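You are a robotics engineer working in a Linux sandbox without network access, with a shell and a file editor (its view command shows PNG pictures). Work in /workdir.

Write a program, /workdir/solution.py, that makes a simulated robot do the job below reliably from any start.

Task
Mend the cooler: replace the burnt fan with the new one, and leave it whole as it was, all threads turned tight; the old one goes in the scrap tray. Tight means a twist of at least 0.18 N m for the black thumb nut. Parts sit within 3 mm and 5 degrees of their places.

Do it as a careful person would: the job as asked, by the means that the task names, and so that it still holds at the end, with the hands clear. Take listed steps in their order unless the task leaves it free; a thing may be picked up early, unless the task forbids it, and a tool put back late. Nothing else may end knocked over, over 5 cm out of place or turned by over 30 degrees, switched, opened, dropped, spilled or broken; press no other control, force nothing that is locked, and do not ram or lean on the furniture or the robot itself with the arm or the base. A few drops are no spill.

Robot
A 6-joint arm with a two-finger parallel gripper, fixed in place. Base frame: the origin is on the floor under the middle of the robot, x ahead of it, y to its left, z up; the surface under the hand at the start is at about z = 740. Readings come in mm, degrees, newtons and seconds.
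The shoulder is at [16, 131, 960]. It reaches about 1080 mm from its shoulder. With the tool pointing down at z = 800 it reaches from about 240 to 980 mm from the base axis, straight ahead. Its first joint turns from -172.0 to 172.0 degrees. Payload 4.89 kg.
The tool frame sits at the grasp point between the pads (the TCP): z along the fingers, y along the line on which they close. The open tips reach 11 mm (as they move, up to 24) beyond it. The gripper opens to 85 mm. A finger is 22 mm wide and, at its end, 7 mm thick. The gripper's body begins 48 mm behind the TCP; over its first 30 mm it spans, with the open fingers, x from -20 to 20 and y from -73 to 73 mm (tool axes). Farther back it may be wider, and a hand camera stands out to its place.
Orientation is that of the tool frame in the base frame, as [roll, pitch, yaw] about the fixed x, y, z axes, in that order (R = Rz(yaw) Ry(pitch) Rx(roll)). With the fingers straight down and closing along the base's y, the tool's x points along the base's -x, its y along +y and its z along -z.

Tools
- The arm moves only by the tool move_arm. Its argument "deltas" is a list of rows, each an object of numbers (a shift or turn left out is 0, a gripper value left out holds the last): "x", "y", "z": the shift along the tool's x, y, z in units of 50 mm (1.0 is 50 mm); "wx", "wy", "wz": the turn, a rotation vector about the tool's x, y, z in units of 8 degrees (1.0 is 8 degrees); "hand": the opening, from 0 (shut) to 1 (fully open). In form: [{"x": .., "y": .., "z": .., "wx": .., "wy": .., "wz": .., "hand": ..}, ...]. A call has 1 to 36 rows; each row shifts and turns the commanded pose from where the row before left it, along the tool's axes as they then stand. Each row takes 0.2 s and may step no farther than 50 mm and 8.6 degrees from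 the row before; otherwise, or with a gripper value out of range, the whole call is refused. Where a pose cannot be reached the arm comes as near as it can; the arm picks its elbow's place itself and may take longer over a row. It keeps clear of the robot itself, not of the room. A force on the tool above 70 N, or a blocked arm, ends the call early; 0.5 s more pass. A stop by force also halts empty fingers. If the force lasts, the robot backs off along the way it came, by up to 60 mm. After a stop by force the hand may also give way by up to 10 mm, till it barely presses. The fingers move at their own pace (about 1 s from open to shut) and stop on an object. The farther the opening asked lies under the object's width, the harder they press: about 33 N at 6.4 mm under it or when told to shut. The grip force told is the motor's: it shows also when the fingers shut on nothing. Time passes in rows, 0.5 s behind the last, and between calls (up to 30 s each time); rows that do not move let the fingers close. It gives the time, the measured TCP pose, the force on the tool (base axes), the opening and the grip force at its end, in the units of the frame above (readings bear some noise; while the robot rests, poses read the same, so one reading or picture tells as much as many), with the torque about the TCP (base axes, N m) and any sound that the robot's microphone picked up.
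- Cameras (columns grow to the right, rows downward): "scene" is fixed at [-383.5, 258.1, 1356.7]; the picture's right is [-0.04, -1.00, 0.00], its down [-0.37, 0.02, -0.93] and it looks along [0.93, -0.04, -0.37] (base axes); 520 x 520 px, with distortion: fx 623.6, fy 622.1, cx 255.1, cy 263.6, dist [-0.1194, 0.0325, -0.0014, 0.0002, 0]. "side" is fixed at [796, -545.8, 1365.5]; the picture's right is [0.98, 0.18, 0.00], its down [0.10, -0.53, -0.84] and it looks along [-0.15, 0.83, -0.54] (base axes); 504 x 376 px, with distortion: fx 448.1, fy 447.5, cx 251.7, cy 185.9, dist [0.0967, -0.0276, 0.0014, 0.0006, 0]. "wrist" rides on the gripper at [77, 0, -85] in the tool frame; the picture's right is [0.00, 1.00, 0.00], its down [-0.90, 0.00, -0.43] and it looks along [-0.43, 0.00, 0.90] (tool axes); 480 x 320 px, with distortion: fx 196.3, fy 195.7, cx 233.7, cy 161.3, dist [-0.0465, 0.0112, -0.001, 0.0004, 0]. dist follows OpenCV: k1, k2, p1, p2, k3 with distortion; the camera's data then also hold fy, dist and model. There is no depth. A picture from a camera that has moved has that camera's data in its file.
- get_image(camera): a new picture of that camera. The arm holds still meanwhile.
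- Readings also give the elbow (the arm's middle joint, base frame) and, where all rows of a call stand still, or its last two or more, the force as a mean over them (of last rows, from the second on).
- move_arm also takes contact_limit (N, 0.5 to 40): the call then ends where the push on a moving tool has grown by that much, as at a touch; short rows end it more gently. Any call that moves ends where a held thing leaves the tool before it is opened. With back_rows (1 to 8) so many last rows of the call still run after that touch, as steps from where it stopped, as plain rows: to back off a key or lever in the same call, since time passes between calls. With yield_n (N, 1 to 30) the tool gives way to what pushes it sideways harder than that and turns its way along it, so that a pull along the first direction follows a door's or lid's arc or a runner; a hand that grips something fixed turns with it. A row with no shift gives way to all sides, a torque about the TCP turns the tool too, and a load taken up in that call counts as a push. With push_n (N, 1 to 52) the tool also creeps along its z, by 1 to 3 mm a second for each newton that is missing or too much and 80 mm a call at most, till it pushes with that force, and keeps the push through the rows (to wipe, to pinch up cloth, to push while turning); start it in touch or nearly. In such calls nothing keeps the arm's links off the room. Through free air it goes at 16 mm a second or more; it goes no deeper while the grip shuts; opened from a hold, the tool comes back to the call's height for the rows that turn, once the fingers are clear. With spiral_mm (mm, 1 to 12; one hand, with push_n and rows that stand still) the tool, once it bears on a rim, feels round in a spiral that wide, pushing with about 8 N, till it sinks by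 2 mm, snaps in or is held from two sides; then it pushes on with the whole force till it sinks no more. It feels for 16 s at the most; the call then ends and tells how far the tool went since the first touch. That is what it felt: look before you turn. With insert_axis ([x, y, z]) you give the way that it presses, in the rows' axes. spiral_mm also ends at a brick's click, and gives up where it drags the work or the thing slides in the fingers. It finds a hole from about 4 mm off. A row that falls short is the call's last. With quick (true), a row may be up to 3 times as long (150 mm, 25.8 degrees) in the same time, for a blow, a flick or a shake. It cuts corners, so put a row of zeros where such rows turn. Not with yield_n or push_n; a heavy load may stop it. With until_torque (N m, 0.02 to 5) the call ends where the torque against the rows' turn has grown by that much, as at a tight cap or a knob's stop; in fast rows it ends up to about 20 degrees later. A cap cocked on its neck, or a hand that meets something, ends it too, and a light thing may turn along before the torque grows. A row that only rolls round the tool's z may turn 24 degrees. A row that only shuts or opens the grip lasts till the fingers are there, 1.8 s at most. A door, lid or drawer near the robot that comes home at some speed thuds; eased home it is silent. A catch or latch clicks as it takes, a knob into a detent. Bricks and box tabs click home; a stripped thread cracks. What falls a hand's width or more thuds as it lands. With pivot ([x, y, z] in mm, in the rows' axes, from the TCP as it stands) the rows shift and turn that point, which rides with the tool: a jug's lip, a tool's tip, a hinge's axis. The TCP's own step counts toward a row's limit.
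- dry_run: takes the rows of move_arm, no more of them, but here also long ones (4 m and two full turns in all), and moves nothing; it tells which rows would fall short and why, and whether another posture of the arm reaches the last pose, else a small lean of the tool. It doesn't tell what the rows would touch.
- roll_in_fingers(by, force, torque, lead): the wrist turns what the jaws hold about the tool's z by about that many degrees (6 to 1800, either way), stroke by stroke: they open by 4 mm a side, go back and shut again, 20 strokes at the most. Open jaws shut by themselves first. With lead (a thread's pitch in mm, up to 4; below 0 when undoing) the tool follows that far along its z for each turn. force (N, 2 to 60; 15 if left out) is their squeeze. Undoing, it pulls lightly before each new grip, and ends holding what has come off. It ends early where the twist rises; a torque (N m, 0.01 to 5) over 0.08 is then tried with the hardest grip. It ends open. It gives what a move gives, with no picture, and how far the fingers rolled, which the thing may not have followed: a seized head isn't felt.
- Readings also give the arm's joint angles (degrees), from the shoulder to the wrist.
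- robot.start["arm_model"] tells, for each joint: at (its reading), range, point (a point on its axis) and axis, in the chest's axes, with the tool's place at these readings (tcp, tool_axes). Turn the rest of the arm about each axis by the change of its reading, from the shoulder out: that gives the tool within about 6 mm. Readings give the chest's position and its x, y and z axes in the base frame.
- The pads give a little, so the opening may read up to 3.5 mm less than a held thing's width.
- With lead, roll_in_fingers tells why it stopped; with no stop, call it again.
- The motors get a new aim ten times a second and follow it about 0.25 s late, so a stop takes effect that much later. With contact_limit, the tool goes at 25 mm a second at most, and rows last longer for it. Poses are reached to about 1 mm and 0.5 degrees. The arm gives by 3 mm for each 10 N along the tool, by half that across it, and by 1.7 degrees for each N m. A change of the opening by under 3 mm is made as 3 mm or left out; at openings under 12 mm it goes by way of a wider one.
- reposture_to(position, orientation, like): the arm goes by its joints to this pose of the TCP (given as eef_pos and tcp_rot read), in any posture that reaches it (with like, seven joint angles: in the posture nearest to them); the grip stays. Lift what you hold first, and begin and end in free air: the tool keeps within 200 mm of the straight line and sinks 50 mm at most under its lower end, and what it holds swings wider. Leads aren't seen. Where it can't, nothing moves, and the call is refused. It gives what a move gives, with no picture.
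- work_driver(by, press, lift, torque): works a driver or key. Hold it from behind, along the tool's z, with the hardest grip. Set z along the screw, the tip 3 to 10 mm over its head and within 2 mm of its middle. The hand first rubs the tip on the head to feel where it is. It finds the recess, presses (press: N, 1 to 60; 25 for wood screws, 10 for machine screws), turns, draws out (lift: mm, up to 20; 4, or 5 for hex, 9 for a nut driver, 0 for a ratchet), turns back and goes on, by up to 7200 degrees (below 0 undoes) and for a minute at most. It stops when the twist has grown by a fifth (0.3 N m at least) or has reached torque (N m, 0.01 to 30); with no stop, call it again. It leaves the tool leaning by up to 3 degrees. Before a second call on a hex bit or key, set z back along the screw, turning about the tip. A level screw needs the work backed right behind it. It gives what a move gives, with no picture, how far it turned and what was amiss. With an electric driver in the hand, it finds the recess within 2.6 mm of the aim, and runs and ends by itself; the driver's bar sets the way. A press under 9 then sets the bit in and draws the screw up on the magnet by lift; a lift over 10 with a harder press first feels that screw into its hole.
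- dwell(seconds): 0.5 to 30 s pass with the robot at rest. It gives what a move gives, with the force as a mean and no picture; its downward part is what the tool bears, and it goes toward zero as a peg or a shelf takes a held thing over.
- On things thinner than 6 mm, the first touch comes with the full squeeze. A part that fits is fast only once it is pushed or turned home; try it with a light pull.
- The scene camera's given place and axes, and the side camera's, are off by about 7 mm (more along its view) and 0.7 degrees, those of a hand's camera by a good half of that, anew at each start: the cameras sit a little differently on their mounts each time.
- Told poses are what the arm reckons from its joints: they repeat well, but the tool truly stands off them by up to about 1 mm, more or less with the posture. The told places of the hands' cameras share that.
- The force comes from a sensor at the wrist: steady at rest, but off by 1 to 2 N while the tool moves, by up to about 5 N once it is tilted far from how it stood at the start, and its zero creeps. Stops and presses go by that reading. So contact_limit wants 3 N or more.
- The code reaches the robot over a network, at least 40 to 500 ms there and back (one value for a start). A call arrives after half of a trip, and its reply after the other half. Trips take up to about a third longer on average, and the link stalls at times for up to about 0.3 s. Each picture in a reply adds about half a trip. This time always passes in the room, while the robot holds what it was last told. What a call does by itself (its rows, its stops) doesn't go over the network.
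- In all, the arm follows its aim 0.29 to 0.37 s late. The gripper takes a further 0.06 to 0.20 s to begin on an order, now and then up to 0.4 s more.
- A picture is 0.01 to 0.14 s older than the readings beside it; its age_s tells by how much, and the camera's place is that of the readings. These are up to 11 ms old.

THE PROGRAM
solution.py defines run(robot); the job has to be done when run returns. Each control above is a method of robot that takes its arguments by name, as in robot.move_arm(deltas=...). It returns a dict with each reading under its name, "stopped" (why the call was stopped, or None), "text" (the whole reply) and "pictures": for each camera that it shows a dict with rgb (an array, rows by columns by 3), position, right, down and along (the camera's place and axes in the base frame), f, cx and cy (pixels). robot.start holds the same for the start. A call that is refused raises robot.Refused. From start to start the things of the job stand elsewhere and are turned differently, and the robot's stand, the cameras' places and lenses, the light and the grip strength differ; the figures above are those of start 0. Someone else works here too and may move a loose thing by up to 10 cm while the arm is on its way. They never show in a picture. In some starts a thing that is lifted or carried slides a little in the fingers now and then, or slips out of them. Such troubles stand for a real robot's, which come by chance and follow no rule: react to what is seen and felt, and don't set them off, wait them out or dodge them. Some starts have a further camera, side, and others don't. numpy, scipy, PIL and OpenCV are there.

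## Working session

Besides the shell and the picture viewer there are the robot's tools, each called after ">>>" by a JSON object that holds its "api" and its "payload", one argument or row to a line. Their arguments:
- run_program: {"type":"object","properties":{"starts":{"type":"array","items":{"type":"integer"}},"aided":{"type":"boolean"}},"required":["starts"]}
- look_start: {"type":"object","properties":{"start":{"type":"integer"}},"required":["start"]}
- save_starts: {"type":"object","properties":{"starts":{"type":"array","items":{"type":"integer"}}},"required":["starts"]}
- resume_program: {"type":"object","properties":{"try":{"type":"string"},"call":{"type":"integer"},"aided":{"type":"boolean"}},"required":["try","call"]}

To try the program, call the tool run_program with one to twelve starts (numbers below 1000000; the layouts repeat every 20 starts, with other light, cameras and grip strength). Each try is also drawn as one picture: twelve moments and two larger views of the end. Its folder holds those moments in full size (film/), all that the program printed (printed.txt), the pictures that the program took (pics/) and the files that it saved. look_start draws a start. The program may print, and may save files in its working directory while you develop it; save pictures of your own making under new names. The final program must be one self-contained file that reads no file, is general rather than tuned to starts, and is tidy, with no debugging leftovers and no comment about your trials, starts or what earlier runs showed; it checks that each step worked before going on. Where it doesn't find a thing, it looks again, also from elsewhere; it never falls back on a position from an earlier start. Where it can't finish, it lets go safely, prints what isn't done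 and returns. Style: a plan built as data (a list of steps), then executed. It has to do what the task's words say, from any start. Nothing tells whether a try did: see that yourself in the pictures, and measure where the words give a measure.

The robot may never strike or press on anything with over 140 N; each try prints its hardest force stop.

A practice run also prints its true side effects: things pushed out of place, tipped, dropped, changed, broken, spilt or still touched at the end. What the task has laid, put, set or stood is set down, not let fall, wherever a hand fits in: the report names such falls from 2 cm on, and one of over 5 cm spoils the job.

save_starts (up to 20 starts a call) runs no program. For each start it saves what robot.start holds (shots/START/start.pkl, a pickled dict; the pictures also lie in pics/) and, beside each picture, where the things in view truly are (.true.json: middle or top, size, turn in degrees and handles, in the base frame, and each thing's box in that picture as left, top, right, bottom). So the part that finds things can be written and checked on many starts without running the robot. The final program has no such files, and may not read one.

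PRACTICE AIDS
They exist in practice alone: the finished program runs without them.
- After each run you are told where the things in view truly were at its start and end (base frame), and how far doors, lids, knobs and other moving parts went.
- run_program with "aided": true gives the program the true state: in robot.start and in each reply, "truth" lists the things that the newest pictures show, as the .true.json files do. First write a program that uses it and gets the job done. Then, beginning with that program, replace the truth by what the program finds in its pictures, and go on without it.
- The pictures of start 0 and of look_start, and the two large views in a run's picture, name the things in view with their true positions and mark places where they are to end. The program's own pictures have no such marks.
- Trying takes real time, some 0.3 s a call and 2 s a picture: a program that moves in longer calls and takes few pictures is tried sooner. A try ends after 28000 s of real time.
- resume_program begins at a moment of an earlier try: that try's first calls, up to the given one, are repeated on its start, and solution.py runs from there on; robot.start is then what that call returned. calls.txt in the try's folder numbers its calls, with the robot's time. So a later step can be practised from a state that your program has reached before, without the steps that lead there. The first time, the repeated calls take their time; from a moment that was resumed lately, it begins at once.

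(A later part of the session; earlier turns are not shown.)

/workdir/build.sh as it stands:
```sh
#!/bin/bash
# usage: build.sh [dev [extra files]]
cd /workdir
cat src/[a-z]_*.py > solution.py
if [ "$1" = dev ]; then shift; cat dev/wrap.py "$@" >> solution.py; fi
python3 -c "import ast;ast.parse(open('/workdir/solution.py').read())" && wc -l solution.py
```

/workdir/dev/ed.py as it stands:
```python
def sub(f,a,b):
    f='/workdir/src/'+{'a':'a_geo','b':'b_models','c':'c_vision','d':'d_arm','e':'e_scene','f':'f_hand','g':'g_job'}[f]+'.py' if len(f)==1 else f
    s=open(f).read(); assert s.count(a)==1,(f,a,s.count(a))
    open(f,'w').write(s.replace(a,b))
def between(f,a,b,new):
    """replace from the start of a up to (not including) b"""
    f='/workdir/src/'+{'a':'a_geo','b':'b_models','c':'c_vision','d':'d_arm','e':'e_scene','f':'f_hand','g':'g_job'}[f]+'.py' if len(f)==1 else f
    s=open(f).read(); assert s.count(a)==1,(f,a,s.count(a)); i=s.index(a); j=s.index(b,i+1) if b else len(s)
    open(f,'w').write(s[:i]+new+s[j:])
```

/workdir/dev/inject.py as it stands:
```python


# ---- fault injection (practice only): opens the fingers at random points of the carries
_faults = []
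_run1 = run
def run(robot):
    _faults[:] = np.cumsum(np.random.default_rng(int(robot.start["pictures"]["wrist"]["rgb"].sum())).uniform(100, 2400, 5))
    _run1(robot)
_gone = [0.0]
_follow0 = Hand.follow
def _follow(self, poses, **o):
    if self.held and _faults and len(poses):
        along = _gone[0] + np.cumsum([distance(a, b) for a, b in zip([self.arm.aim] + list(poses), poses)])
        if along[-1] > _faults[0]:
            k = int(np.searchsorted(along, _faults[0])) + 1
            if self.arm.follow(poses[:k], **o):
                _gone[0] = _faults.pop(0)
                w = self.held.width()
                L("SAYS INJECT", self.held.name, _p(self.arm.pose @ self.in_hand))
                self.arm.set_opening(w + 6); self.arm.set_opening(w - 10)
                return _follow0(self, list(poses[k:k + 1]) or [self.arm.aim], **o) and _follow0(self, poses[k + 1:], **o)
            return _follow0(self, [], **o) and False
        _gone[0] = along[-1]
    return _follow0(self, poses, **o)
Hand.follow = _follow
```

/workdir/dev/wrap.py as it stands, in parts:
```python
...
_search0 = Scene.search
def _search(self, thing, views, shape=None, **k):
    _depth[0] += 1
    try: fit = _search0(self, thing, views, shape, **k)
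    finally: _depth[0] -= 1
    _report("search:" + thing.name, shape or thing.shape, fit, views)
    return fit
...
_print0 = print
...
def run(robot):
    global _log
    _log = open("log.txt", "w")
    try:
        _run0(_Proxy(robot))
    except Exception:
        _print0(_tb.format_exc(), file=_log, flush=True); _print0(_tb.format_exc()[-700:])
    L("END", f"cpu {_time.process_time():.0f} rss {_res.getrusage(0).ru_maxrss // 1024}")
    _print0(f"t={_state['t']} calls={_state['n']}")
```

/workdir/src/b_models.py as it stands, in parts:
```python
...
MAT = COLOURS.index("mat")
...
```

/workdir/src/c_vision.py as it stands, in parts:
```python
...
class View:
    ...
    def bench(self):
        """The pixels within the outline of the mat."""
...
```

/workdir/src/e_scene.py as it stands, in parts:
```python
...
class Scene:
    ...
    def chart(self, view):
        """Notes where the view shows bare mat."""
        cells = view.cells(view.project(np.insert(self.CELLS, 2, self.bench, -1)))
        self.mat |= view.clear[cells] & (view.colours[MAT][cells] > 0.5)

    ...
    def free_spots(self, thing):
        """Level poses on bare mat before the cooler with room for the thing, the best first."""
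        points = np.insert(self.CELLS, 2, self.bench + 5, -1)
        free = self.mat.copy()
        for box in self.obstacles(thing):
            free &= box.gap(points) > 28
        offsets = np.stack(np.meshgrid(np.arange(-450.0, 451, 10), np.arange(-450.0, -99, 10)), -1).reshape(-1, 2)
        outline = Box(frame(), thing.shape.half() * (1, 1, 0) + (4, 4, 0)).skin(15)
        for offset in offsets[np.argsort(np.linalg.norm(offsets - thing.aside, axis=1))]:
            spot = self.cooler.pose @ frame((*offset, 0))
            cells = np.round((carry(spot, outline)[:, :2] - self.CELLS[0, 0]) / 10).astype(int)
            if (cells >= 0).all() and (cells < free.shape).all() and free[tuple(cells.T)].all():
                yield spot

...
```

>>> {"api": "run_program", "payload": {
  "starts": [40,41,42,43,44,46,47,48,50,54,57,58],
  "aided": true
}}

```text
start 40: the program ran to its end; ended at 398 s after 217 calls; force stops 0; side effects: fb fan burnt was dropped, not set down; picture: runs/015_start40/film.png
truly, at the start (base frame, mm): fan middle [591.0, 300.0, 800.0], turned -45.0 degrees; fan middle [828.0, 138.0, 754.0], turned 33.0 degrees; fan middle [653.0, 238.0, 800.0], turned -45.0 degrees; blue fan frame middle [622.0, 269.0, 819.0], turned -45.0 degrees; yellow filter cassette middle [622.0, 269.0, 830.0], turned -45.0 degrees; fan grille middle [622.0, 269.0, 840.0], turned -45.0 degrees; black thumb nut middle [564.0, 327.0, 853.0], turned -45.0 degrees; black thumb nut middle [680.0, 211.0, 853.0], turned -45.0 degrees; burnt fan middle [622.0, 269.0, 800.0], turned -45.0 degrees; scrap tray top [887.0, 32.0, 744.0], turned -45.0 degrees; leaflet middle [878.0, 343.0, 873.0], turned -42.0 degrees
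truly, at the end (base frame, mm): fan middle [591.0, 300.0, 800.0], turned -45.0 degrees; fan middle [828.0, 138.0, 754.0], turned 33.0 degrees; fan middle [653.0, 238.0, 800.0], turned -45.0 degrees; blue fan frame middle [529.0, 178.0, 745.0], turned -45.0 degrees; yellow filter cassette middle [467.0, 115.0, 746.0], turned -45.0 degrees; fan grille middle [402.0, 51.0, 744.0], turned -45.0 degrees; black thumb nut middle [417.0, 306.0, 748.0], turned 58.0 degrees; black thumb nut middle [656.0, 63.0, 748.0], turned 68.0 degrees; burnt fan middle [774.0, 132.0, 754.0], turned -46.0 degrees; scrap tray top [887.0, 32.0, 744.0], turned -45.0 degrees; leaflet middle [878.0, 343.0, 873.0], turned -42.0 degrees; scrap tray middle [887.0, 32.0, 755.0], turned -45.0 degrees
ep.action(mender, *step.arguments)
           ~~~~~~~~~~~^^^^^^^^^^^^^^^^^^^^^^^^^
  File "solution.py", line 1438, in scrap
    scene, tray, thing = self.scene, self.sighted("tray"), self.sighted(name)
                                                           ~~~~~~~~~~~~^^^^^^
  File "solution.py", line 1413, in sighted
    self.find(thing)
    ~~~~~~~~~^^^^^^^
  File "solution.py", line 1814, in g
    r = f(self, *a, **k)
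  File "solution.py", line 1135, in find
    fit = scene.search(thing, [view], None, tumbled, last, scope) if view else NO_FIT
          ~~~~~~~~~~~~^^^^^^^^^^^^^^^^^^^^^^^^^^^^^^^^^^^^^^^^^^^
TypeError: _search() takes from 3 to 4 positional arguments but 7 were given

t=398.0 calls=217

start 41: the program ran to its end; ended at 311 s after 164 calls; force stops 0; side effects: none; picture: runs/015_start41/film.png
truly, at the start (base frame, mm): fan middle [630.0, -106.0, 800.0], turned -90.0 degrees; fan middle [644.0, -333.0, 754.0], turned -99.0 degrees; fan middle [630.0, -194.0, 800.0], turned -90.0 degrees; blue fan frame middle [630.0, -150.0, 819.0], turned -90.0 degrees; yellow filter cassette middle [630.0, -150.0, 830.0], turned -90.0 degrees; fan grille middle [630.0, -150.0, 840.0], turned -90.0 degrees; black thumb nut middle [630.0, -68.0, 853.0], turned -90.0 degrees; black thumb nut middle [630.0, -232.0, 853.0], turned -90.0 degrees; burnt fan middle [630.0, -150.0, 800.0], turned -90.0 degrees; scrap tray top [702.0, -451.0, 744.0], turned 106.0 degrees; scrap tray middle [702.0, -451.0, 755.0], turned 106.0 degrees
truly, at the end (base frame, mm): fan middle [630.0, -106.0, 800.0], turned -90.0 degrees; fan middle [644.0, -333.0, 754.0], turned -99.0 degrees; fan middle [630.0, -194.0, 800.0], turned -90.0 degrees; blue fan frame middle [630.0, -150.0, 819.0], turned -90.0 degrees; yellow filter cassette middle [630.0, -150.0, 830.0], turned -90.0 degrees; fan grille middle [561.0, -148.0, 750.0], turned -91.0 degrees; black thumb nut middle [511.0, 20.0, 748.0], turned 13.0 degrees; black thumb nut middle [510.0, -320.0, 748.0], turned 24.0 degrees; burnt fan middle [630.0, -150.0, 800.0], turned -90.0 degrees; scrap tray top [702.0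, -451.0, 744.0], turned 106.0 degrees; leaflet middle [876.0, -125.0, 873.0], turned -85.0 degrees; scrap tray middle [702.0, -451.0, 755.0], turned 106.0 degrees
^^^^
  File "solution.py", line 1691, in carry_out
    return step.action(mender, *step.arguments)
           ~~~~~~~~~~~^^^^^^^^^^^^^^^^^^^^^^^^^
  File "solution.py", line 1417, in lay_aside
    thing, scene = self.sighted(name), self.scene
                   ~~~~~~~~~~~~^^^^^^
  File "solution.py", line 1413, in sighted
    self.find(thing)
    ~~~~~~~~~^^^^^^^
  File "solution.py", line 1814, in g
    r = f(self, *a, **k)
  File "solution.py", line 1135, in find
    fit = scene.search(thing, [view], None, tumbled, last, scope) if view else NO_FIT
          ~~~~~~~~~~~~^^^^^^^^^^^^^^^^^^^^^^^^^^^^^^^^^^^^^^^^^^^
TypeError: _search() takes from 3 to 4 positional arguments but 7 were given

t=310.5 calls=164

start 42: the program ran to its end; ended at 369 s after 191 calls; force stops 0; side effects: none; picture: runs/015_start42/film.png
truly, at the start (base frame, mm): fan middle [580.0, -256.0, 800.0], turned -90.0 degrees; fan middle [699.0, -542.0, 754.0], turned 65.0 degrees; fan middle [580.0, -344.0, 800.0], turned -90.0 degrees; blue fan frame middle [580.0, -300.0, 819.0], turned -90.0 degrees; yellow filter cassette middle [580.0, -300.0, 830.0], turned -90.0 degrees; fan grille middle [580.0, -300.0, 840.0], turned -90.0 degrees; black thumb nut middle [580.0, -218.0, 853.0], turned -90.0 degrees; black thumb nut middle [580.0, -382.0, 853.0], turned -90.0 degrees; burnt fan middle [580.0, -300.0, 800.0], turned -90.0 degrees; scrap tray top [600.0, -655.0, 744.0], turned -90.0 degrees
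truly, at the end (base frame, mm): fan middle [580.0, -256.0, 800.0], turned -90.0 degrees; fan middle [699.0, -542.0, 754.0], turned 65.0 degrees; fan middle [580.0, -344.0, 800.0], turned -90.0 degrees; blue fan frame middle [450.0, -299.0, 745.0], turned -90.0 degrees; yellow filter cassette middle [361.0, -301.0, 746.0], turned -90.0 degrees; fan grille middle [270.0, -300.0, 744.0], turned -90.0 degrees; black thumb nut middle [460.0, -129.0, 748.0], turned 28.0 degrees; black thumb nut middle [460.0, -470.0, 748.0], turned 11.0 degrees; burnt fan middle [580.0, -300.0, 800.0], turned -90.0 degrees; scrap tray top [600.0, -655.0, 744.0], turned -90.0 degrees; leaflet middle [857.0, -298.0, 873.0], turned -89.0 degrees; scrap tray middle [600.0, -655.0, 755.0], turned -90.0 degrees
^^^^
  File "solution.py", line 1691, in carry_out
    return step.action(mender, *step.arguments)
           ~~~~~~~~~~~^^^^^^^^^^^^^^^^^^^^^^^^^
  File "solution.py", line 1417, in lay_aside
    thing, scene = self.sighted(name), self.scene
                   ~~~~~~~~~~~~^^^^^^
  File "solution.py", line 1413, in sighted
    self.find(thing)
    ~~~~~~~~~^^^^^^^
  File "solution.py", line 1814, in g
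    r = f(self, *a, **k)
  File "solution.py", line 1135, in find
    fit = scene.search(thing, [view], None, tumbled, last, scope) if view else NO_FIT
          ~~~~~~~~~~~~^^^^^^^^^^^^^^^^^^^^^^^^^^^^^^^^^^^^^^^^^^^
TypeError: _search() takes from 3 to 4 positional arguments but 7 were given

t=368.7 calls=191

start 43: the program ran to its end; ended at 376 s after 194 calls; force stops 0; side effects: none; picture: runs/015_start43/film.png
truly, at the start (base frame, mm): fan middle [680.0, -256.0, 800.0], turned -90.0 degrees; fan middle [514.0, -345.0, 754.0], turned -131.0 degrees; fan middle [680.0, -344.0, 800.0], turned -90.0 degrees; blue fan frame middle [680.0, -300.0, 819.0], turned -90.0 degrees; yellow filter cassette middle [680.0, -300.0, 830.0], turned -90.0 degrees; fan grille middle [680.0, -300.0, 840.0], turned -90.0 degrees; black thumb nut middle [680.0, -218.0, 853.0], turned -90.0 degrees; black thumb nut middle [680.0, -382.0, 853.0], turned -90.0 degrees; burnt fan middle [680.0, -300.0, 800.0], turned -90.0 degrees; scrap tray top [741.0, -543.0, 744.0], turned -178.0 degrees
truly, at the end (base frame, mm): fan middle [680.0, -256.0, 800.0], turned -90.0 degrees; fan middle [513.0, -345.0, 754.0], turned -132.0 degrees; fan middle [680.0, -344.0, 800.0], turned -90.0 degrees; blue fan frame middle [583.0, -388.0, 754.0], turned -73.0 degrees; yellow filter cassette middle [461.0, -209.0, 746.0], turned -90.0 degrees; fan grille middle [370.0, -297.0, 744.0], turned -90.0 degrees; black thumb nut middle [561.0, -129.0, 748.0], turned 32.0 degrees; black thumb nut middle [585.0, -480.0, 749.0], turned 63.0 degrees; burnt fan middle [680.0, -300.0, 800.0], turned -90.0 degrees; scrap tray top [741.0, -543.0, 744.0], turned -178.0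 degrees; scrap tray middle [741.0, -543.0, 755.0], turned -178.0 degrees
^^^^
  File "solution.py", line 1691, in carry_out
    return step.action(mender, *step.arguments)
           ~~~~~~~~~~~^^^^^^^^^^^^^^^^^^^^^^^^^
  File "solution.py", line 1417, in lay_aside
    thing, scene = self.sighted(name), self.scene
                   ~~~~~~~~~~~~^^^^^^
  File "solution.py", line 1413, in sighted
    self.find(thing)
    ~~~~~~~~~^^^^^^^
  File "solution.py", line 1814, in g
    r = f(self, *a, **k)
  File "solution.py", line 1135, in find
    fit = scene.search(thing, [view], None, tumbled, last, scope) if view else NO_FIT
          ~~~~~~~~~~~~^^^^^^^^^^^^^^^^^^^^^^^^^^^^^^^^^^^^^^^^^^^
TypeError: _search() takes from 3 to 4 positional arguments but 7 were given

t=375.6 calls=194

start 44: the program ran to its end; ended at 172 s after 89 calls; force stops 0; side effects: none; picture: runs/015_start44/film.png
truly, at the start (base frame, mm): fan middle [730.0, -206.0, 800.0], turned -90.0 degrees; fan middle [639.0, -323.0, 754.0], turned 135.0 degrees; fan middle [730.0, -294.0, 800.0], turned -90.0 degrees; blue fan frame middle [730.0, -250.0, 819.0], turned -90.0 degrees; yellow filter cassette middle [730.0, -250.0, 830.0], turned -90.0 degrees; fan grille middle [730.0, -250.0, 840.0], turned -90.0 degrees; black thumb nut middle [730.0, -168.0, 853.0], turned -90.0 degrees; black thumb nut middle [730.0, -332.0, 853.0], turned -90.0 degrees; burnt fan middle [730.0, -250.0, 800.0], turned -90.0 degrees; scrap tray top [784.0, -483.0, 744.0], turned -81.0 degrees
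truly, at the end (base frame, mm): fan middle [730.0, -206.0, 800.0], turned -90.0 degrees; fan middle [639.0, -323.0, 754.0], turned 135.0 degrees; fan middle [730.0, -294.0, 800.0], turned -90.0 degrees; blue fan frame middle [730.0, -250.0, 819.0], turned -90.0 degrees; yellow filter cassette middle [730.0, -250.0, 830.0], turned -90.0 degrees; fan grille middle [730.0, -250.0, 841.0], turned -90.0 degrees; black thumb nut middle [614.0, -80.0, 748.0], turned 22.0 degrees; black thumb nut middle [730.0, -332.0, 853.0], turned -90.0 degrees; burnt fan middle [730.0, -250.0, 800.0], turned -90.0 degrees; scrap tray top [784.0, -483.0, 744.0], turned -81.0 degrees; leaflet middle [1006.0, -233.0, 873.0], turned -89.0 degrees
 in carry_out
    _carry0(mender, step)
    ~~~~~~~^^^^^^^^^^^^^^
  File "solution.py", line 1691, in carry_out
    return step.action(mender, *step.arguments)
           ~~~~~~~~~~~^^^^^^^^^^^^^^^^^^^^^^^^^
  File "solution.py", line 1560, in unscrew
    nut = self.sighted(name)
  File "solution.py", line 1413, in sighted
    self.find(thing)
    ~~~~~~~~~^^^^^^^
  File "solution.py", line 1814, in g
    r = f(self, *a, **k)
  File "solution.py", line 1135, in find
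    fit = scene.search(thing, [view], None, tumbled, last, scope) if view else NO_FIT
          ~~~~~~~~~~~~^^^^^^^^^^^^^^^^^^^^^^^^^^^^^^^^^^^^^^^^^^^
TypeError: _search() takes from 3 to 4 positional arguments but 7 were given

t=171.5 calls=89

start 46: the program ran to its end; ended at 413 s after 218 calls; force stops 0; side effects: fb fan burnt was dropped, not set down; picture: runs/015_start46/film.png
truly, at the start (base frame, mm): fan middle [780.0, -256.0, 800.0], turned -90.0 degrees; fan middle [866.0, -466.0, 754.0], turned 158.0 degrees; fan middle [780.0, -344.0, 800.0], turned -90.0 degrees; blue fan frame middle [780.0, -300.0, 819.0], turned -90.0 degrees; yellow filter cassette middle [780.0, -300.0, 830.0], turned -90.0 degrees; fan grille middle [780.0, -300.0, 840.0], turned -90.0 degrees; black thumb nut middle [780.0, -218.0, 853.0], turned -90.0 degrees; black thumb nut middle [780.0, -382.0, 853.0], turned -90.0 degrees; burnt fan middle [780.0, -300.0, 800.0], turned -90.0 degrees; scrap tray top [800.0, -655.0, 744.0], turned -90.0 degrees
truly, at the end (base frame, mm): fan middle [780.0, -256.0, 800.0], turned -90.0 degrees; fan middle [866.0, -466.0, 754.0], turned 158.0 degrees; fan middle [780.0, -344.0, 800.0], turned -90.0 degrees; blue fan frame middle [649.0, -300.0, 745.0], turned -90.0 degrees; yellow filter cassette middle [561.0, -302.0, 746.0], turned -90.0 degrees; fan grille middle [471.0, -301.0, 744.0], turned -90.0 degrees; black thumb nut middle [660.0, -130.0, 748.0], turned 12.0 degrees; black thumb nut middle [661.0, -470.0, 748.0], turned 24.0 degrees; burnt fan middle [780.0, -300.0, 800.0], turned -90.0 degrees; scrap tray top [800.0, -655.0, 744.0], turned -90.0 degrees; leaflet middle [1037.0, -284.0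, 873.0], turned -97.0 degrees
ep.action(mender, *step.arguments)
           ~~~~~~~~~~~^^^^^^^^^^^^^^^^^^^^^^^^^
  File "solution.py", line 1438, in scrap
    scene, tray, thing = self.scene, self.sighted("tray"), self.sighted(name)
                                                           ~~~~~~~~~~~~^^^^^^
  File "solution.py", line 1413, in sighted
    self.find(thing)
    ~~~~~~~~~^^^^^^^
  File "solution.py", line 1814, in g
    r = f(self, *a, **k)
  File "solution.py", line 1135, in find
    fit = scene.search(thing, [view], None, tumbled, last, scope) if view else NO_FIT
          ~~~~~~~~~~~~^^^^^^^^^^^^^^^^^^^^^^^^^^^^^^^^^^^^^^^^^^^
TypeError: _search() takes from 3 to 4 positional arguments but 7 were given

t=412.6 calls=218

start 47: the program ran to its end; ended at 371 s after 198 calls; force stops 0; side effects: none; picture: runs/015_start47/film.png
truly, at the start (base frame, mm): fan middle [780.0, -256.0, 800.0], turned -90.0 degrees; fan middle [655.0, -356.0, 754.0], turned -51.0 degrees; fan middle [780.0, -344.0, 800.0], turned -90.0 degrees; blue fan frame middle [780.0, -300.0, 819.0], turned -90.0 degrees; yellow filter cassette middle [780.0, -300.0, 830.0], turned -90.0 degrees; fan grille middle [780.0, -300.0, 840.0], turned -90.0 degrees; black thumb nut middle [780.0, -218.0, 853.0], turned -90.0 degrees; black thumb nut middle [780.0, -382.0, 853.0], turned -90.0 degrees; burnt fan middle [780.0, -300.0, 800.0], turned -90.0 degrees; scrap tray top [765.0, -503.0, 744.0], turned -14.0 degrees
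truly, at the end (base frame, mm): fan middle [780.0, -256.0, 800.0], turned -90.0 degrees; fan middle [655.0, -356.0, 754.0], turned -51.0 degrees; fan middle [780.0, -344.0, 800.0], turned -90.0 degrees; blue fan frame middle [688.0, -437.0, 760.0], turned -100.0 degrees; yellow filter cassette middle [561.0, -300.0, 746.0], turned -90.0 degrees; fan grille middle [471.0, -300.0, 744.0], turned -90.0 degrees; black thumb nut middle [661.0, -129.0, 748.0], turned 25.0 degrees; black thumb nut middle [672.0, -459.0, 751.0], turned 29.0 degrees; burnt fan middle [780.0, -300.0, 800.0], turned -90.0 degrees; scrap tray top [765.0, -503.0, 744.0], turned -14.0 degrees; scrap tray middle [765.0, -503.0, 755.0], turned -14.0 degrees; leaflet middle [987.0, -233.0, 873.0], turned -95.0 degrees
^^^^
  File "solution.py", line 1691, in carry_out
    return step.action(mender, *step.arguments)
           ~~~~~~~~~~~^^^^^^^^^^^^^^^^^^^^^^^^^
  File "solution.py", line 1417, in lay_aside
    thing, scene = self.sighted(name), self.scene
                   ~~~~~~~~~~~~^^^^^^
  File "solution.py", line 1413, in sighted
    self.find(thing)
    ~~~~~~~~~^^^^^^^
  File "solution.py", line 1814, in g
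    r = f(self, *a, **k)
  File "solution.py", line 1135, in find
    fit = scene.search(thing, [view], None, tumbled, last, scope) if view else NO_FIT
          ~~~~~~~~~~~~^^^^^^^^^^^^^^^^^^^^^^^^^^^^^^^^^^^^^^^^^^^
TypeError: _search() takes from 3 to 4 positional arguments but 7 were given

t=371.2 calls=198

start 48: the program ran to its end; ended at 315 s after 167 calls; force stops 0; side effects: none; picture: runs/015_start48/film.png
truly, at the start (base frame, mm): fan middle [680.0, -256.0, 800.0], turned -90.0 degrees; fan middle [601.0, -528.0, 754.0], turned 81.0 degrees; fan middle [680.0, -344.0, 800.0], turned -90.0 degrees; blue fan frame middle [680.0, -300.0, 819.0], turned -90.0 degrees; yellow filter cassette middle [680.0, -300.0, 830.0], turned -90.0 degrees; fan grille middle [680.0, -300.0, 840.0], turned -90.0 degrees; black thumb nut middle [680.0, -218.0, 853.0], turned -90.0 degrees; black thumb nut middle [680.0, -382.0, 853.0], turned -90.0 degrees; burnt fan middle [680.0, -300.0, 800.0], turned -90.0 degrees; scrap tray top [734.0, -592.0, 744.0], turned 166.0 degrees
truly, at the end (base frame, mm): fan middle [680.0, -256.0, 800.0], turned -90.0 degrees; fan middle [601.0, -528.0, 754.0], turned 81.0 degrees; fan middle [680.0, -344.0, 800.0], turned -90.0 degrees; blue fan frame middle [680.0, -300.0, 819.0], turned -90.0 degrees; yellow filter cassette middle [680.0, -300.0, 830.0], turned -90.0 degrees; fan grille middle [604.0, -300.0, 749.0], turned -90.0 degrees; black thumb nut middle [560.0, -129.0, 748.0], turned 24.0 degrees; black thumb nut middle [550.0, -459.0, 748.0], turned 24.0 degrees; burnt fan middle [680.0, -300.0, 800.0], turned -90.0 degrees; scrap tray top [734.0, -592.0, 744.0], turned 166.0 degrees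; leaflet middle [860.0, -219.0, 873.0], turned -81.0 degrees; scrap tray middle [734.0, -592.0, 755.0], turned 166.0 degrees
^^^^
  File "solution.py", line 1691, in carry_out
    return step.action(mender, *step.arguments)
           ~~~~~~~~~~~^^^^^^^^^^^^^^^^^^^^^^^^^
  File "solution.py", line 1417, in lay_aside
    thing, scene = self.sighted(name), self.scene
                   ~~~~~~~~~~~~^^^^^^
  File "solution.py", line 1413, in sighted
    self.find(thing)
    ~~~~~~~~~^^^^^^^
  File "solution.py", line 1814, in g
    r = f(self, *a, **k)
  File "solution.py", line 1135, in find
    fit = scene.search(thing, [view], None, tumbled, last, scope) if view else NO_FIT
          ~~~~~~~~~~~~^^^^^^^^^^^^^^^^^^^^^^^^^^^^^^^^^^^^^^^^^^^
TypeError: _search() takes from 3 to 4 positional arguments but 7 were given

t=314.3 calls=167

start 50: the program ran to its end; ended at 309 s after 163 calls; force stops 0; side effects: none; picture: runs/015_start50/film.png
truly, at the start (base frame, mm): fan middle [630.0, -106.0, 800.0], turned -90.0 degrees; fan middle [746.0, -193.0, 754.0], turned 38.0 degrees; fan middle [630.0, -194.0, 800.0], turned -90.0 degrees; blue fan frame middle [630.0, -150.0, 819.0], turned -90.0 degrees; yellow filter cassette middle [630.0, -150.0, 830.0], turned -90.0 degrees; fan grille middle [630.0, -150.0, 840.0], turned -90.0 degrees; black thumb nut middle [630.0, -68.0, 853.0], turned -90.0 degrees; black thumb nut middle [630.0, -232.0, 853.0], turned -90.0 degrees; burnt fan middle [630.0, -150.0, 800.0], turned -90.0 degrees; scrap tray top [658.0, -457.0, 744.0], turned -107.0 degrees
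truly, at the end (base frame, mm): fan middle [630.0, -106.0, 800.0], turned -90.0 degrees; fan middle [746.0, -193.0, 754.0], turned 38.0 degrees; fan middle [630.0, -194.0, 800.0], turned -90.0 degrees; blue fan frame middle [630.0, -150.0, 819.0], turned -90.0 degrees; yellow filter cassette middle [630.0, -150.0, 830.0], turned -90.0 degrees; fan grille middle [320.0, -150.0, 744.0], turned -91.0 degrees; black thumb nut middle [510.0, 19.0, 748.0], turned 15.0 degrees; black thumb nut middle [511.0, -320.0, 748.0], turned 32.0 degrees; burnt fan middle [630.0, -150.0, 800.0], turned -90.0 degrees; scrap tray top [658.0, -457.0, 744.0], turned -107.0 degrees
^^^^
  File "solution.py", line 1691, in carry_out
    return step.action(mender, *step.arguments)
           ~~~~~~~~~~~^^^^^^^^^^^^^^^^^^^^^^^^^
  File "solution.py", line 1417, in lay_aside
    thing, scene = self.sighted(name), self.scene
                   ~~~~~~~~~~~~^^^^^^
  File "solution.py", line 1413, in sighted
    self.find(thing)
    ~~~~~~~~~^^^^^^^
  File "solution.py", line 1814, in g
    r = f(self, *a, **k)
  File "solution.py", line 1135, in find
    fit = scene.search(thing, [view], None, tumbled, last, scope) if view else NO_FIT
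          ~~~~~~~~~~~~^^^^^^^^^^^^^^^^^^^^^^^^^^^^^^^^^^^^^^^^^^^
TypeError: _search() takes from 3 to 4 positional arguments but 7 were given

t=308.5 calls=163

start 54: the program ran to its end; ended at 376 s after 211 calls; force stops 0; side effects: fb fan burnt was dropped, not set down; picture: runs/015_start54/film.png
truly, at the start (base frame, mm): fan middle [680.0, -306.0, 800.0], turned -90.0 degrees; fan middle [782.0, -338.0, 754.0], turned 69.0 degrees; fan middle [680.0, -394.0, 800.0], turned -90.0 degrees; blue fan frame middle [680.0, -350.0, 819.0], turned -90.0 degrees; yellow filter cassette middle [680.0, -350.0, 830.0], turned -90.0 degrees; fan grille middle [680.0, -350.0, 840.0], turned -90.0 degrees; black thumb nut middle [680.0, -268.0, 853.0], turned -90.0 degrees; black thumb nut middle [680.0, -432.0, 853.0], turned -90.0 degrees; burnt fan middle [680.0, -350.0, 800.0], turned -90.0 degrees; scrap tray top [700.0, -705.0, 744.0], turned -90.0 degrees
truly, at the end (base frame, mm): fan middle [680.0, -305.0, 800.0], turned -90.0 degrees; fan middle [782.0, -338.0, 754.0], turned 69.0 degrees; fan middle [680.0, -394.0, 800.0], turned -90.0 degrees; blue fan frame middle [549.0, -351.0, 745.0], turned -90.0 degrees; yellow filter cassette middle [457.0, -351.0, 746.0], turned -90.0 degrees; fan grille middle [370.0, -350.0, 744.0], turned -90.0 degrees; black thumb nut middle [560.0, -180.0, 748.0], turned 31.0 degrees; black thumb nut middle [560.0, -520.0, 748.0], turned 41.0 degrees; burnt fan middle [498.0, -340.0, 767.0], turned 174.0 degrees; scrap tray top [700.0, -705.0, 744.0], turned -90.0 degrees; leaflet middle [935.0, -405.0, 873.0], turned -92.0 degrees; scrap tray middle [700.0, -705.0, 755.0], turned -90.0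 degrees
ep.action(mender, *step.arguments)
           ~~~~~~~~~~~^^^^^^^^^^^^^^^^^^^^^^^^^
  File "solution.py", line 1438, in scrap
    scene, tray, thing = self.scene, self.sighted("tray"), self.sighted(name)
                                                           ~~~~~~~~~~~~^^^^^^
  File "solution.py", line 1413, in sighted
    self.find(thing)
    ~~~~~~~~~^^^^^^^
  File "solution.py", line 1814, in g
    r = f(self, *a, **k)
  File "solution.py", line 1135, in find
    fit = scene.search(thing, [view], None, tumbled, last, scope) if view else NO_FIT
          ~~~~~~~~~~~~^^^^^^^^^^^^^^^^^^^^^^^^^^^^^^^^^^^^^^^^^^^
TypeError: _search() takes from 3 to 4 positional arguments but 7 were given

t=376.2 calls=211

start 57: the program ran to its end; ended at 363 s after 179 calls; force stops 0; side effects: none; picture: runs/015_start57/film.png
truly, at the start (base frame, mm): fan middle [680.0, -106.0, 800.0], turned -90.0 degrees; fan middle [632.0, -323.0, 754.0], turned -144.0 degrees; fan middle [680.0, -194.0, 800.0], turned -90.0 degrees; blue fan frame middle [680.0, -150.0, 819.0], turned -90.0 degrees; yellow filter cassette middle [680.0, -150.0, 830.0], turned -90.0 degrees; fan grille middle [680.0, -150.0, 840.0], turned -90.0 degrees; black thumb nut middle [680.0, -68.0, 853.0], turned -90.0 degrees; black thumb nut middle [680.0, -232.0, 853.0], turned -90.0 degrees; burnt fan middle [680.0, -150.0, 800.0], turned -90.0 degrees; scrap tray top [676.0, -457.0, 744.0], turned 172.0 degrees; scrap tray middle [676.0, -457.0, 755.0], turned 172.0 degrees
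truly, at the end (base frame, mm): fan middle [680.0, -106.0, 800.0], turned -90.0 degrees; fan middle [632.0, -323.0, 754.0], turned -144.0 degrees; fan middle [680.0, -194.0, 800.0], turned -90.0 degrees; blue fan frame middle [680.0, -150.0, 819.0], turned -90.0 degrees; yellow filter cassette middle [460.0, -151.0, 746.0], turned -90.0 degrees; fan grille middle [371.0, -150.0, 744.0], turned -90.0 degrees; black thumb nut middle [560.0, 21.0, 748.0], turned 11.0 degrees; black thumb nut middle [549.0, -320.0, 748.0], turned 23.0 degrees; burnt fan middle [680.0, -150.0, 800.0], turned -90.0 degrees; scrap tray top [676.0, -457.0, 744.0], turned 172.0 degrees; scrap tray middle [676.0, -457.0, 755.0], turned 172.0 degrees
^^^^
  File "solution.py", line 1691, in carry_out
    return step.action(mender, *step.arguments)
           ~~~~~~~~~~~^^^^^^^^^^^^^^^^^^^^^^^^^
  File "solution.py", line 1417, in lay_aside
    thing, scene = self.sighted(name), self.scene
                   ~~~~~~~~~~~~^^^^^^
  File "solution.py", line 1413, in sighted
    self.find(thing)
    ~~~~~~~~~^^^^^^^
  File "solution.py", line 1814, in g
    r = f(self, *a, **k)
  File "solution.py", line 1135, in find
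    fit = scene.search(thing, [view], None, tumbled, last, scope) if view else NO_FIT
          ~~~~~~~~~~~~^^^^^^^^^^^^^^^^^^^^^^^^^^^^^^^^^^^^^^^^^^^
TypeError: _search() takes from 3 to 4 positional arguments but 7 were given

t=362.2 calls=179

start 58: the program ran to its end; ended at 401 s after 200 calls; force stops 0; side effects: none; picture: runs/015_start58/film.png
truly, at the start (base frame, mm): fan middle [591.0, 441.0, 800.0], turned -45.0 degrees; fan middle [693.0, 243.0, 754.0], turned 149.0 degrees; fan middle [653.0, 379.0, 800.0], turned -45.0 degrees; blue fan frame middle [622.0, 410.0, 819.0], turned -45.0 degrees; yellow filter cassette middle [622.0, 410.0, 830.0], turned -45.0 degrees; fan grille middle [622.0, 410.0, 840.0], turned -45.0 degrees; black thumb nut middle [564.0, 468.0, 853.0], turned -45.0 degrees; black thumb nut middle [680.0, 352.0, 853.0], turned -45.0 degrees; burnt fan middle [622.0, 410.0, 800.0], turned -45.0 degrees; scrap tray top [887.0, 173.0, 744.0], turned -45.0 degrees
truly, at the end (base frame, mm): fan middle [591.0, 441.0, 800.0], turned -45.0 degrees; fan middle [693.0, 243.0, 754.0], turned 149.0 degrees; fan middle [653.0, 379.0, 800.0], turned -45.0 degrees; blue fan frame middle [561.0, 348.0, 745.0], turned -44.0 degrees; yellow filter cassette middle [468.0, 254.0, 746.0], turned -45.0 degrees; fan grille middle [404.0, 190.0, 744.0], turned -45.0 degrees; black thumb nut middle [417.0, 446.0, 748.0], turned 56.0 degrees; black thumb nut middle [644.0, 191.0, 748.0], turned 58.0 degrees; burnt fan middle [622.0, 410.0, 800.0], turned -45.0 degrees; scrap tray top [887.0, 173.0, 744.0], turned -45.0 degrees; leaflet middle [750.0, 633.0, 873.0], turned -42.0 degrees
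^^^^
  File "solution.py", line 1691, in carry_out
    return step.action(mender, *step.arguments)
           ~~~~~~~~~~~^^^^^^^^^^^^^^^^^^^^^^^^^
  File "solution.py", line 1417, in lay_aside
    thing, scene = self.sighted(name), self.scene
                   ~~~~~~~~~~~~^^^^^^
  File "solution.py", line 1413, in sighted
    self.find(thing)
    ~~~~~~~~~^^^^^^^
  File "solution.py", line 1814, in g
    r = f(self, *a, **k)
  File "solution.py", line 1135, in find
    fit = scene.search(thing, [view], None, tumbled, last, scope) if view else NO_FIT
          ~~~~~~~~~~~~^^^^^^^^^^^^^^^^^^^^^^^^^^^^^^^^^^^^^^^^^^^
TypeError: _search() takes from 3 to 4 positional arguments but 7 were given

t=400.3 calls=200
```

```bash
cd /workdir; python3 - <<'E'
exec(open('/workdir/dev/ed.py').read())
sub('/workdir/dev/wrap.py','def _search(self, thing, views, shape=None, **k):','def _search(self, thing, views, shape=None, *a, **k):')
sub('/workdir/dev/wrap.py','_search0(self, thing, views, shape, **k)','_search0(self, thing, views, shape, *a, **k)')
sub('/workdir/dev/wrap.py','_print0(_tb.format_exc()[-700:])','_print0(_tb.format_exc()[-90:])')
sub('e','self.mat |= view.clear[cells] & (view.colours[MAT][cells] > 0.5)','self.mat |= (view.clear & view.bench() & (view.colours[MAT] > 0.5))[cells]')
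sub('e','np.arange(-450.0, -99, 10)','np.arange(-340.0, -99, 10)')
E
./build.sh dev dev/inject.py
```

```text
1870 solution.py
```

>>> {"api": "run_program", "payload": {
  "starts": [40,41,43,44,46,47,48,54],
  "aided": true
}}

```text
start 40: the program ran to its end; ended at 517 s after 258 calls; force stops 0; side effects: fb fan burnt was dropped, not set down; picture: runs/016_start40/film.png
truly, at the start (base frame, mm): fan middle [591.0, 300.0, 800.0], turned -45.0 degrees; fan middle [828.0, 138.0, 754.0], turned 33.0 degrees; fan middle [653.0, 238.0, 800.0], turned -45.0 degrees; blue fan frame middle [622.0, 269.0, 819.0], turned -45.0 degrees; yellow filter cassette middle [622.0, 269.0, 830.0], turned -45.0 degrees; fan grille middle [622.0, 269.0, 840.0], turned -45.0 degrees; black thumb nut middle [564.0, 327.0, 853.0], turned -45.0 degrees; black thumb nut middle [680.0, 211.0, 853.0], turned -45.0 degrees; burnt fan middle [622.0, 269.0, 800.0], turned -45.0 degrees; scrap tray top [887.0, 32.0, 744.0], turned -45.0 degrees; leaflet middle [878.0, 343.0, 873.0], turned -42.0 degrees
truly, at the end (base frame, mm): fan middle [591.0, 300.0, 800.0], turned -45.0 degrees; fan middle [827.0, 141.0, 754.0], turned 33.0 degrees; fan middle [653.0, 238.0, 800.0], turned -45.0 degrees; blue fan frame middle [530.0, 177.0, 745.0], turned -45.0 degrees; yellow filter cassette middle [467.0, 113.0, 746.0], turned -45.0 degrees; fan grille middle [401.0, 50.0, 744.0], turned -45.0 degrees; black thumb nut middle [417.0, 307.0, 748.0], turned 64.0 degrees; black thumb nut middle [656.0, 64.0, 748.0], turned 83.0 degrees; burnt fan middle [808.0, 77.0, 760.0], turned 152.0 degrees; scrap tray top [888.0, 32.0, 744.0], turned -45.0 degrees; scrap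 tray middle [888.0, 32.0, 755.0], turned -45.0 degrees; leaflet middle [878.0, 343.0, 873.0], turned -42.0 degrees
Stopped: 8 attempts failed. Not done: put the burnt fan in the scrap tray; seat the new fan; put back the fan 
t=516.5 calls=258

start 41: the program ran to its end; ended at 1128 s after 637 calls; force stops 0; side effects: none; picture: runs/016_start41/film.png
truly, at the start (base frame, mm): fan middle [630.0, -106.0, 800.0], turned -90.0 degrees; fan middle [644.0, -333.0, 754.0], turned -99.0 degrees; fan middle [630.0, -194.0, 800.0], turned -90.0 degrees; blue fan frame middle [630.0, -150.0, 819.0], turned -90.0 degrees; yellow filter cassette middle [630.0, -150.0, 830.0], turned -90.0 degrees; fan grille middle [630.0, -150.0, 840.0], turned -90.0 degrees; black thumb nut middle [630.0, -68.0, 853.0], turned -90.0 degrees; black thumb nut middle [630.0, -232.0, 853.0], turned -90.0 degrees; burnt fan middle [630.0, -150.0, 800.0], turned -90.0 degrees; scrap tray top [702.0, -451.0, 744.0], turned 106.0 degrees; scrap tray middle [702.0, -451.0, 755.0], turned 106.0 degrees
truly, at the end (base frame, mm): fan middle [630.0, -106.0, 800.0], turned -90.0 degrees; fan middle [630.0, -150.0, 800.0], turned 0.0 degrees; fan middle [630.0, -194.0, 800.0], turned -90.0 degrees; blue fan frame middle [631.0, -151.0, 819.0], turned -90.0 degrees; yellow filter cassette middle [630.0, -151.0, 830.0], turned -90.0 degrees; fan grille middle [630.0, -150.0, 840.0], turned -90.0 degrees; black thumb nut middle [630.0, -68.0, 854.0], turned -65.0 degrees; black thumb nut middle [630.0, -232.0, 853.0], turned -102.0 degrees; burnt fan middle [703.0, -450.0, 758.0], turned -75.0 degrees; scrap tray top [702.0, -451.0, 744.0], turned 106.0 degrees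; leaflet middle [876.0, -125.0, 873.0], turned -85.0 degrees; scrap tray middle [702.0, -451.0, 755.0], turned 106.0 degrees
The cooler is mended.
t=1127.8 calls=637

start 43: the program ran to its end; ended at 1209 s after 673 calls; force stops 0; side effects: none; picture: runs/016_start43/film.png
truly, at the start (base frame, mm): fan middle [680.0, -256.0, 800.0], turned -90.0 degrees; fan middle [514.0, -345.0, 754.0], turned -131.0 degrees; fan middle [680.0, -344.0, 800.0], turned -90.0 degrees; blue fan frame middle [680.0, -300.0, 819.0], turned -90.0 degrees; yellow filter cassette middle [680.0, -300.0, 830.0], turned -90.0 degrees; fan grille middle [680.0, -300.0, 840.0], turned -90.0 degrees; black thumb nut middle [680.0, -218.0, 853.0], turned -90.0 degrees; black thumb nut middle [680.0, -382.0, 853.0], turned -90.0 degrees; burnt fan middle [680.0, -300.0, 800.0], turned -90.0 degrees; scrap tray top [741.0, -543.0, 744.0], turned -178.0 degrees
truly, at the end (base frame, mm): fan middle [680.0, -256.0, 800.0], turned -90.0 degrees; fan middle [680.0, -300.0, 800.0], turned -90.0 degrees; fan middle [680.0, -344.0, 800.0], turned -90.0 degrees; blue fan frame middle [680.0, -300.0, 819.0], turned -91.0 degrees; yellow filter cassette middle [680.0, -300.0, 830.0], turned -90.0 degrees; fan grille middle [680.0, -300.0, 840.0], turned -90.0 degrees; black thumb nut middle [680.0, -218.0, 854.0], turned -60.0 degrees; black thumb nut middle [680.0, -382.0, 853.0], turned -98.0 degrees; burnt fan middle [741.0, -542.0, 758.0], turned -88.0 degrees; scrap tray top [741.0, -543.0, 744.0], turned -178.0 degrees; leaflet middle [961.0, -298.0, 873.0], turned -89.0 degrees; scrap tray middle [741.0, -543.0, 755.0], turned -178.0 degrees
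The cooler is mended.
t=1209.2 calls=673

start 44: the program ran to its end; ended at 1258 s after 678 calls; force stops 0; side effects: none; picture: runs/016_start44/film.png
truly, at the start (base frame, mm): fan middle [730.0, -206.0, 800.0], turned -90.0 degrees; fan middle [639.0, -323.0, 754.0], turned 135.0 degrees; fan middle [730.0, -294.0, 800.0], turned -90.0 degrees; blue fan frame middle [730.0, -250.0, 819.0], turned -90.0 degrees; yellow filter cassette middle [730.0, -250.0, 830.0], turned -90.0 degrees; fan grille middle [730.0, -250.0, 840.0], turned -90.0 degrees; black thumb nut middle [730.0, -168.0, 853.0], turned -90.0 degrees; black thumb nut middle [730.0, -332.0, 853.0], turned -90.0 degrees; burnt fan middle [730.0, -250.0, 800.0], turned -90.0 degrees; scrap tray top [784.0, -483.0, 744.0], turned -81.0 degrees
truly, at the end (base frame, mm): fan middle [730.0, -205.0, 800.0], turned -90.0 degrees; fan middle [730.0, -250.0, 800.0], turned -90.0 degrees; fan middle [730.0, -294.0, 800.0], turned -90.0 degrees; blue fan frame middle [731.0, -250.0, 819.0], turned -90.0 degrees; yellow filter cassette middle [730.0, -250.0, 830.0], turned -90.0 degrees; fan grille middle [730.0, -250.0, 840.0], turned -90.0 degrees; black thumb nut middle [730.0, -168.0, 854.0], turned -66.0 degrees; black thumb nut middle [730.0, -332.0, 853.0], turned -103.0 degrees; burnt fan middle [784.0, -485.0, 758.0], turned -82.0 degrees; scrap tray top [784.0, -483.0, 744.0], turned -81.0 degrees; leaflet middle [1006.0, -233.0, 873.0], turned -89.0 degrees; scrap tray middle [784.0, -483.0, 755.0], turned -81.0 degrees
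The cooler is mended.
t=1257.8 calls=678

start 46: the program ran to its end; ended at 1297 s after 719 calls; force stops 0; side effects: none; picture: runs/016_start46/film.png
truly, at the start (base frame, mm): fan middle [780.0, -256.0, 800.0], turned -90.0 degrees; fan middle [866.0, -466.0, 754.0], turned 158.0 degrees; fan middle [780.0, -344.0, 800.0], turned -90.0 degrees; blue fan frame middle [780.0, -300.0, 819.0], turned -90.0 degrees; yellow filter cassette middle [780.0, -300.0, 830.0], turned -90.0 degrees; fan grille middle [780.0, -300.0, 840.0], turned -90.0 degrees; black thumb nut middle [780.0, -218.0, 853.0], turned -90.0 degrees; black thumb nut middle [780.0, -382.0, 853.0], turned -90.0 degrees; burnt fan middle [780.0, -300.0, 800.0], turned -90.0 degrees; scrap tray top [800.0, -655.0, 744.0], turned -90.0 degrees
truly, at the end (base frame, mm): fan middle [780.0, -256.0, 800.0], turned -90.0 degrees; fan middle [780.0, -300.0, 800.0], turned 180.0 degrees; fan middle [780.0, -344.0, 800.0], turned -90.0 degrees; blue fan frame middle [780.0, -300.0, 819.0], turned -90.0 degrees; yellow filter cassette middle [781.0, -300.0, 830.0], turned -90.0 degrees; fan grille middle [780.0, -300.0, 840.0], turned -90.0 degrees; black thumb nut middle [780.0, -218.0, 854.0], turned -83.0 degrees; black thumb nut middle [780.0, -382.0, 853.0], turned -108.0 degrees; burnt fan middle [776.0, -656.0, 758.0], turned -91.0 degrees; scrap tray top [800.0, -655.0, 744.0], turned -90.0 degrees; leaflet middle [1037.0, -284.0, 873.0], turned -97.0 degrees
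The cooler is mended.
t=1297.0 calls=719

start 47: the program ran to its end; ended at 1036 s after 602 calls; force stops 0; side effects: none; picture: runs/016_start47/film.png
truly, at the start (base frame, mm): fan middle [780.0, -256.0, 800.0], turned -90.0 degrees; fan middle [655.0, -356.0, 754.0], turned -51.0 degrees; fan middle [780.0, -344.0, 800.0], turned -90.0 degrees; blue fan frame middle [780.0, -300.0, 819.0], turned -90.0 degrees; yellow filter cassette middle [780.0, -300.0, 830.0], turned -90.0 degrees; fan grille middle [780.0, -300.0, 840.0], turned -90.0 degrees; black thumb nut middle [780.0, -218.0, 853.0], turned -90.0 degrees; black thumb nut middle [780.0, -382.0, 853.0], turned -90.0 degrees; burnt fan middle [780.0, -300.0, 800.0], turned -90.0 degrees; scrap tray top [765.0, -503.0, 744.0], turned -14.0 degrees
truly, at the end (base frame, mm): fan middle [780.0, -256.0, 800.0], turned -90.0 degrees; fan middle [780.0, -299.0, 800.0], turned 0.0 degrees; fan middle [780.0, -344.0, 800.0], turned -90.0 degrees; blue fan frame middle [780.0, -300.0, 819.0], turned -90.0 degrees; yellow filter cassette middle [781.0, -299.0, 830.0], turned -90.0 degrees; fan grille middle [781.0, -300.0, 840.0], turned -90.0 degrees; black thumb nut middle [780.0, -218.0, 854.0], turned -100.0 degrees; black thumb nut middle [780.0, -382.0, 853.0], turned -120.0 degrees; burnt fan middle [767.0, -501.0, 758.0], turned -104.0 degrees; scrap tray top [765.0, -503.0, 744.0], turned -14.0 degrees; leaflet middle [987.0, -233.0, 873.0], turned -95.0 degrees; scrap tray middle [765.0, -503.0, 755.0], turned -14.0 degrees
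The cooler is mended.
t=1035.7 calls=602

start 48: the program ran to its end; ended at 469 s after 215 calls; force stops 0; side effects: none; picture: runs/016_start48/film.png
truly, at the start (base frame, mm): fan middle [680.0, -256.0, 800.0], turned -90.0 degrees; fan middle [601.0, -528.0, 754.0], turned 81.0 degrees; fan middle [680.0, -344.0, 800.0], turned -90.0 degrees; blue fan frame middle [680.0, -300.0, 819.0], turned -90.0 degrees; yellow filter cassette middle [680.0, -300.0, 830.0], turned -90.0 degrees; fan grille middle [680.0, -300.0, 840.0], turned -90.0 degrees; black thumb nut middle [680.0, -218.0, 853.0], turned -90.0 degrees; black thumb nut middle [680.0, -382.0, 853.0], turned -90.0 degrees; burnt fan middle [680.0, -300.0, 800.0], turned -90.0 degrees; scrap tray top [734.0, -592.0, 744.0], turned 166.0 degrees
truly, at the end (base frame, mm): fan middle [680.0, -256.0, 800.0], turned -90.0 degrees; fan middle [601.0, -528.0, 754.0], turned 81.0 degrees; fan middle [680.0, -344.0, 800.0], turned -90.0 degrees; blue fan frame middle [680.0, -300.0, 819.0], turned -90.0 degrees; yellow filter cassette middle [680.0, -300.0, 830.0], turned -90.0 degrees; fan grille middle [602.0, -299.0, 749.0], turned -90.0 degrees; black thumb nut middle [561.0, -130.0, 748.0], turned 24.0 degrees; black thumb nut middle [550.0, -460.0, 748.0], turned 24.0 degrees; burnt fan middle [680.0, -300.0, 800.0], turned -90.0 degrees; scrap tray top [734.0, -592.0, 744.0], turned 166.0 degrees; leaflet middle [860.0, -219.0, 873.0], turned -81.0 degrees; scrap tray middle [734.0, -592.0, 755.0], turned 166.0 degrees
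Stopped: 8 attempts failed. Not done: lift off the grille; lift off the filter cassette; lift off the fan fram
t=468.7 calls=215

start 54: the program ran to its end; ended at 1296 s after 573 calls; force stops 0; side effects: none; picture: runs/016_start54/film.png
truly, at the start (base frame, mm): fan middle [680.0, -306.0, 800.0], turned -90.0 degrees; fan middle [782.0, -338.0, 754.0], turned 69.0 degrees; fan middle [680.0, -394.0, 800.0], turned -90.0 degrees; blue fan frame middle [680.0, -350.0, 819.0], turned -90.0 degrees; yellow filter cassette middle [680.0, -350.0, 830.0], turned -90.0 degrees; fan grille middle [680.0, -350.0, 840.0], turned -90.0 degrees; black thumb nut middle [680.0, -268.0, 853.0], turned -90.0 degrees; black thumb nut middle [680.0, -432.0, 853.0], turned -90.0 degrees; burnt fan middle [680.0, -350.0, 800.0], turned -90.0 degrees; scrap tray top [700.0, -705.0, 744.0], turned -90.0 degrees
truly, at the end (base frame, mm): fan middle [680.0, -306.0, 800.0], turned -90.0 degrees; fan middle [680.0, -349.0, 800.0], turned 0.0 degrees; fan middle [680.0, -394.0, 800.0], turned -90.0 degrees; blue fan frame middle [680.0, -350.0, 819.0], turned -90.0 degrees; yellow filter cassette middle [680.0, -350.0, 830.0], turned -90.0 degrees; fan grille middle [680.0, -351.0, 840.0], turned -89.0 degrees; black thumb nut middle [482.0, 5.0, 748.0], turned -150.0 degrees; black thumb nut middle [680.0, -268.0, 854.0], turned -63.0 degrees; burnt fan middle [698.0, -678.0, 758.0], turned -180.0 degrees; scrap tray top [700.0, -705.0, 744.0], turned -90.0 degrees; leaflet middle [935.0, -405.0, 873.0], turned -92.0 degrees
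Stopped: 8 attempts failed. Not done: screw on the right nut; screw down the left nut; tighten the right nut; 
t=1295.8 calls=573
```

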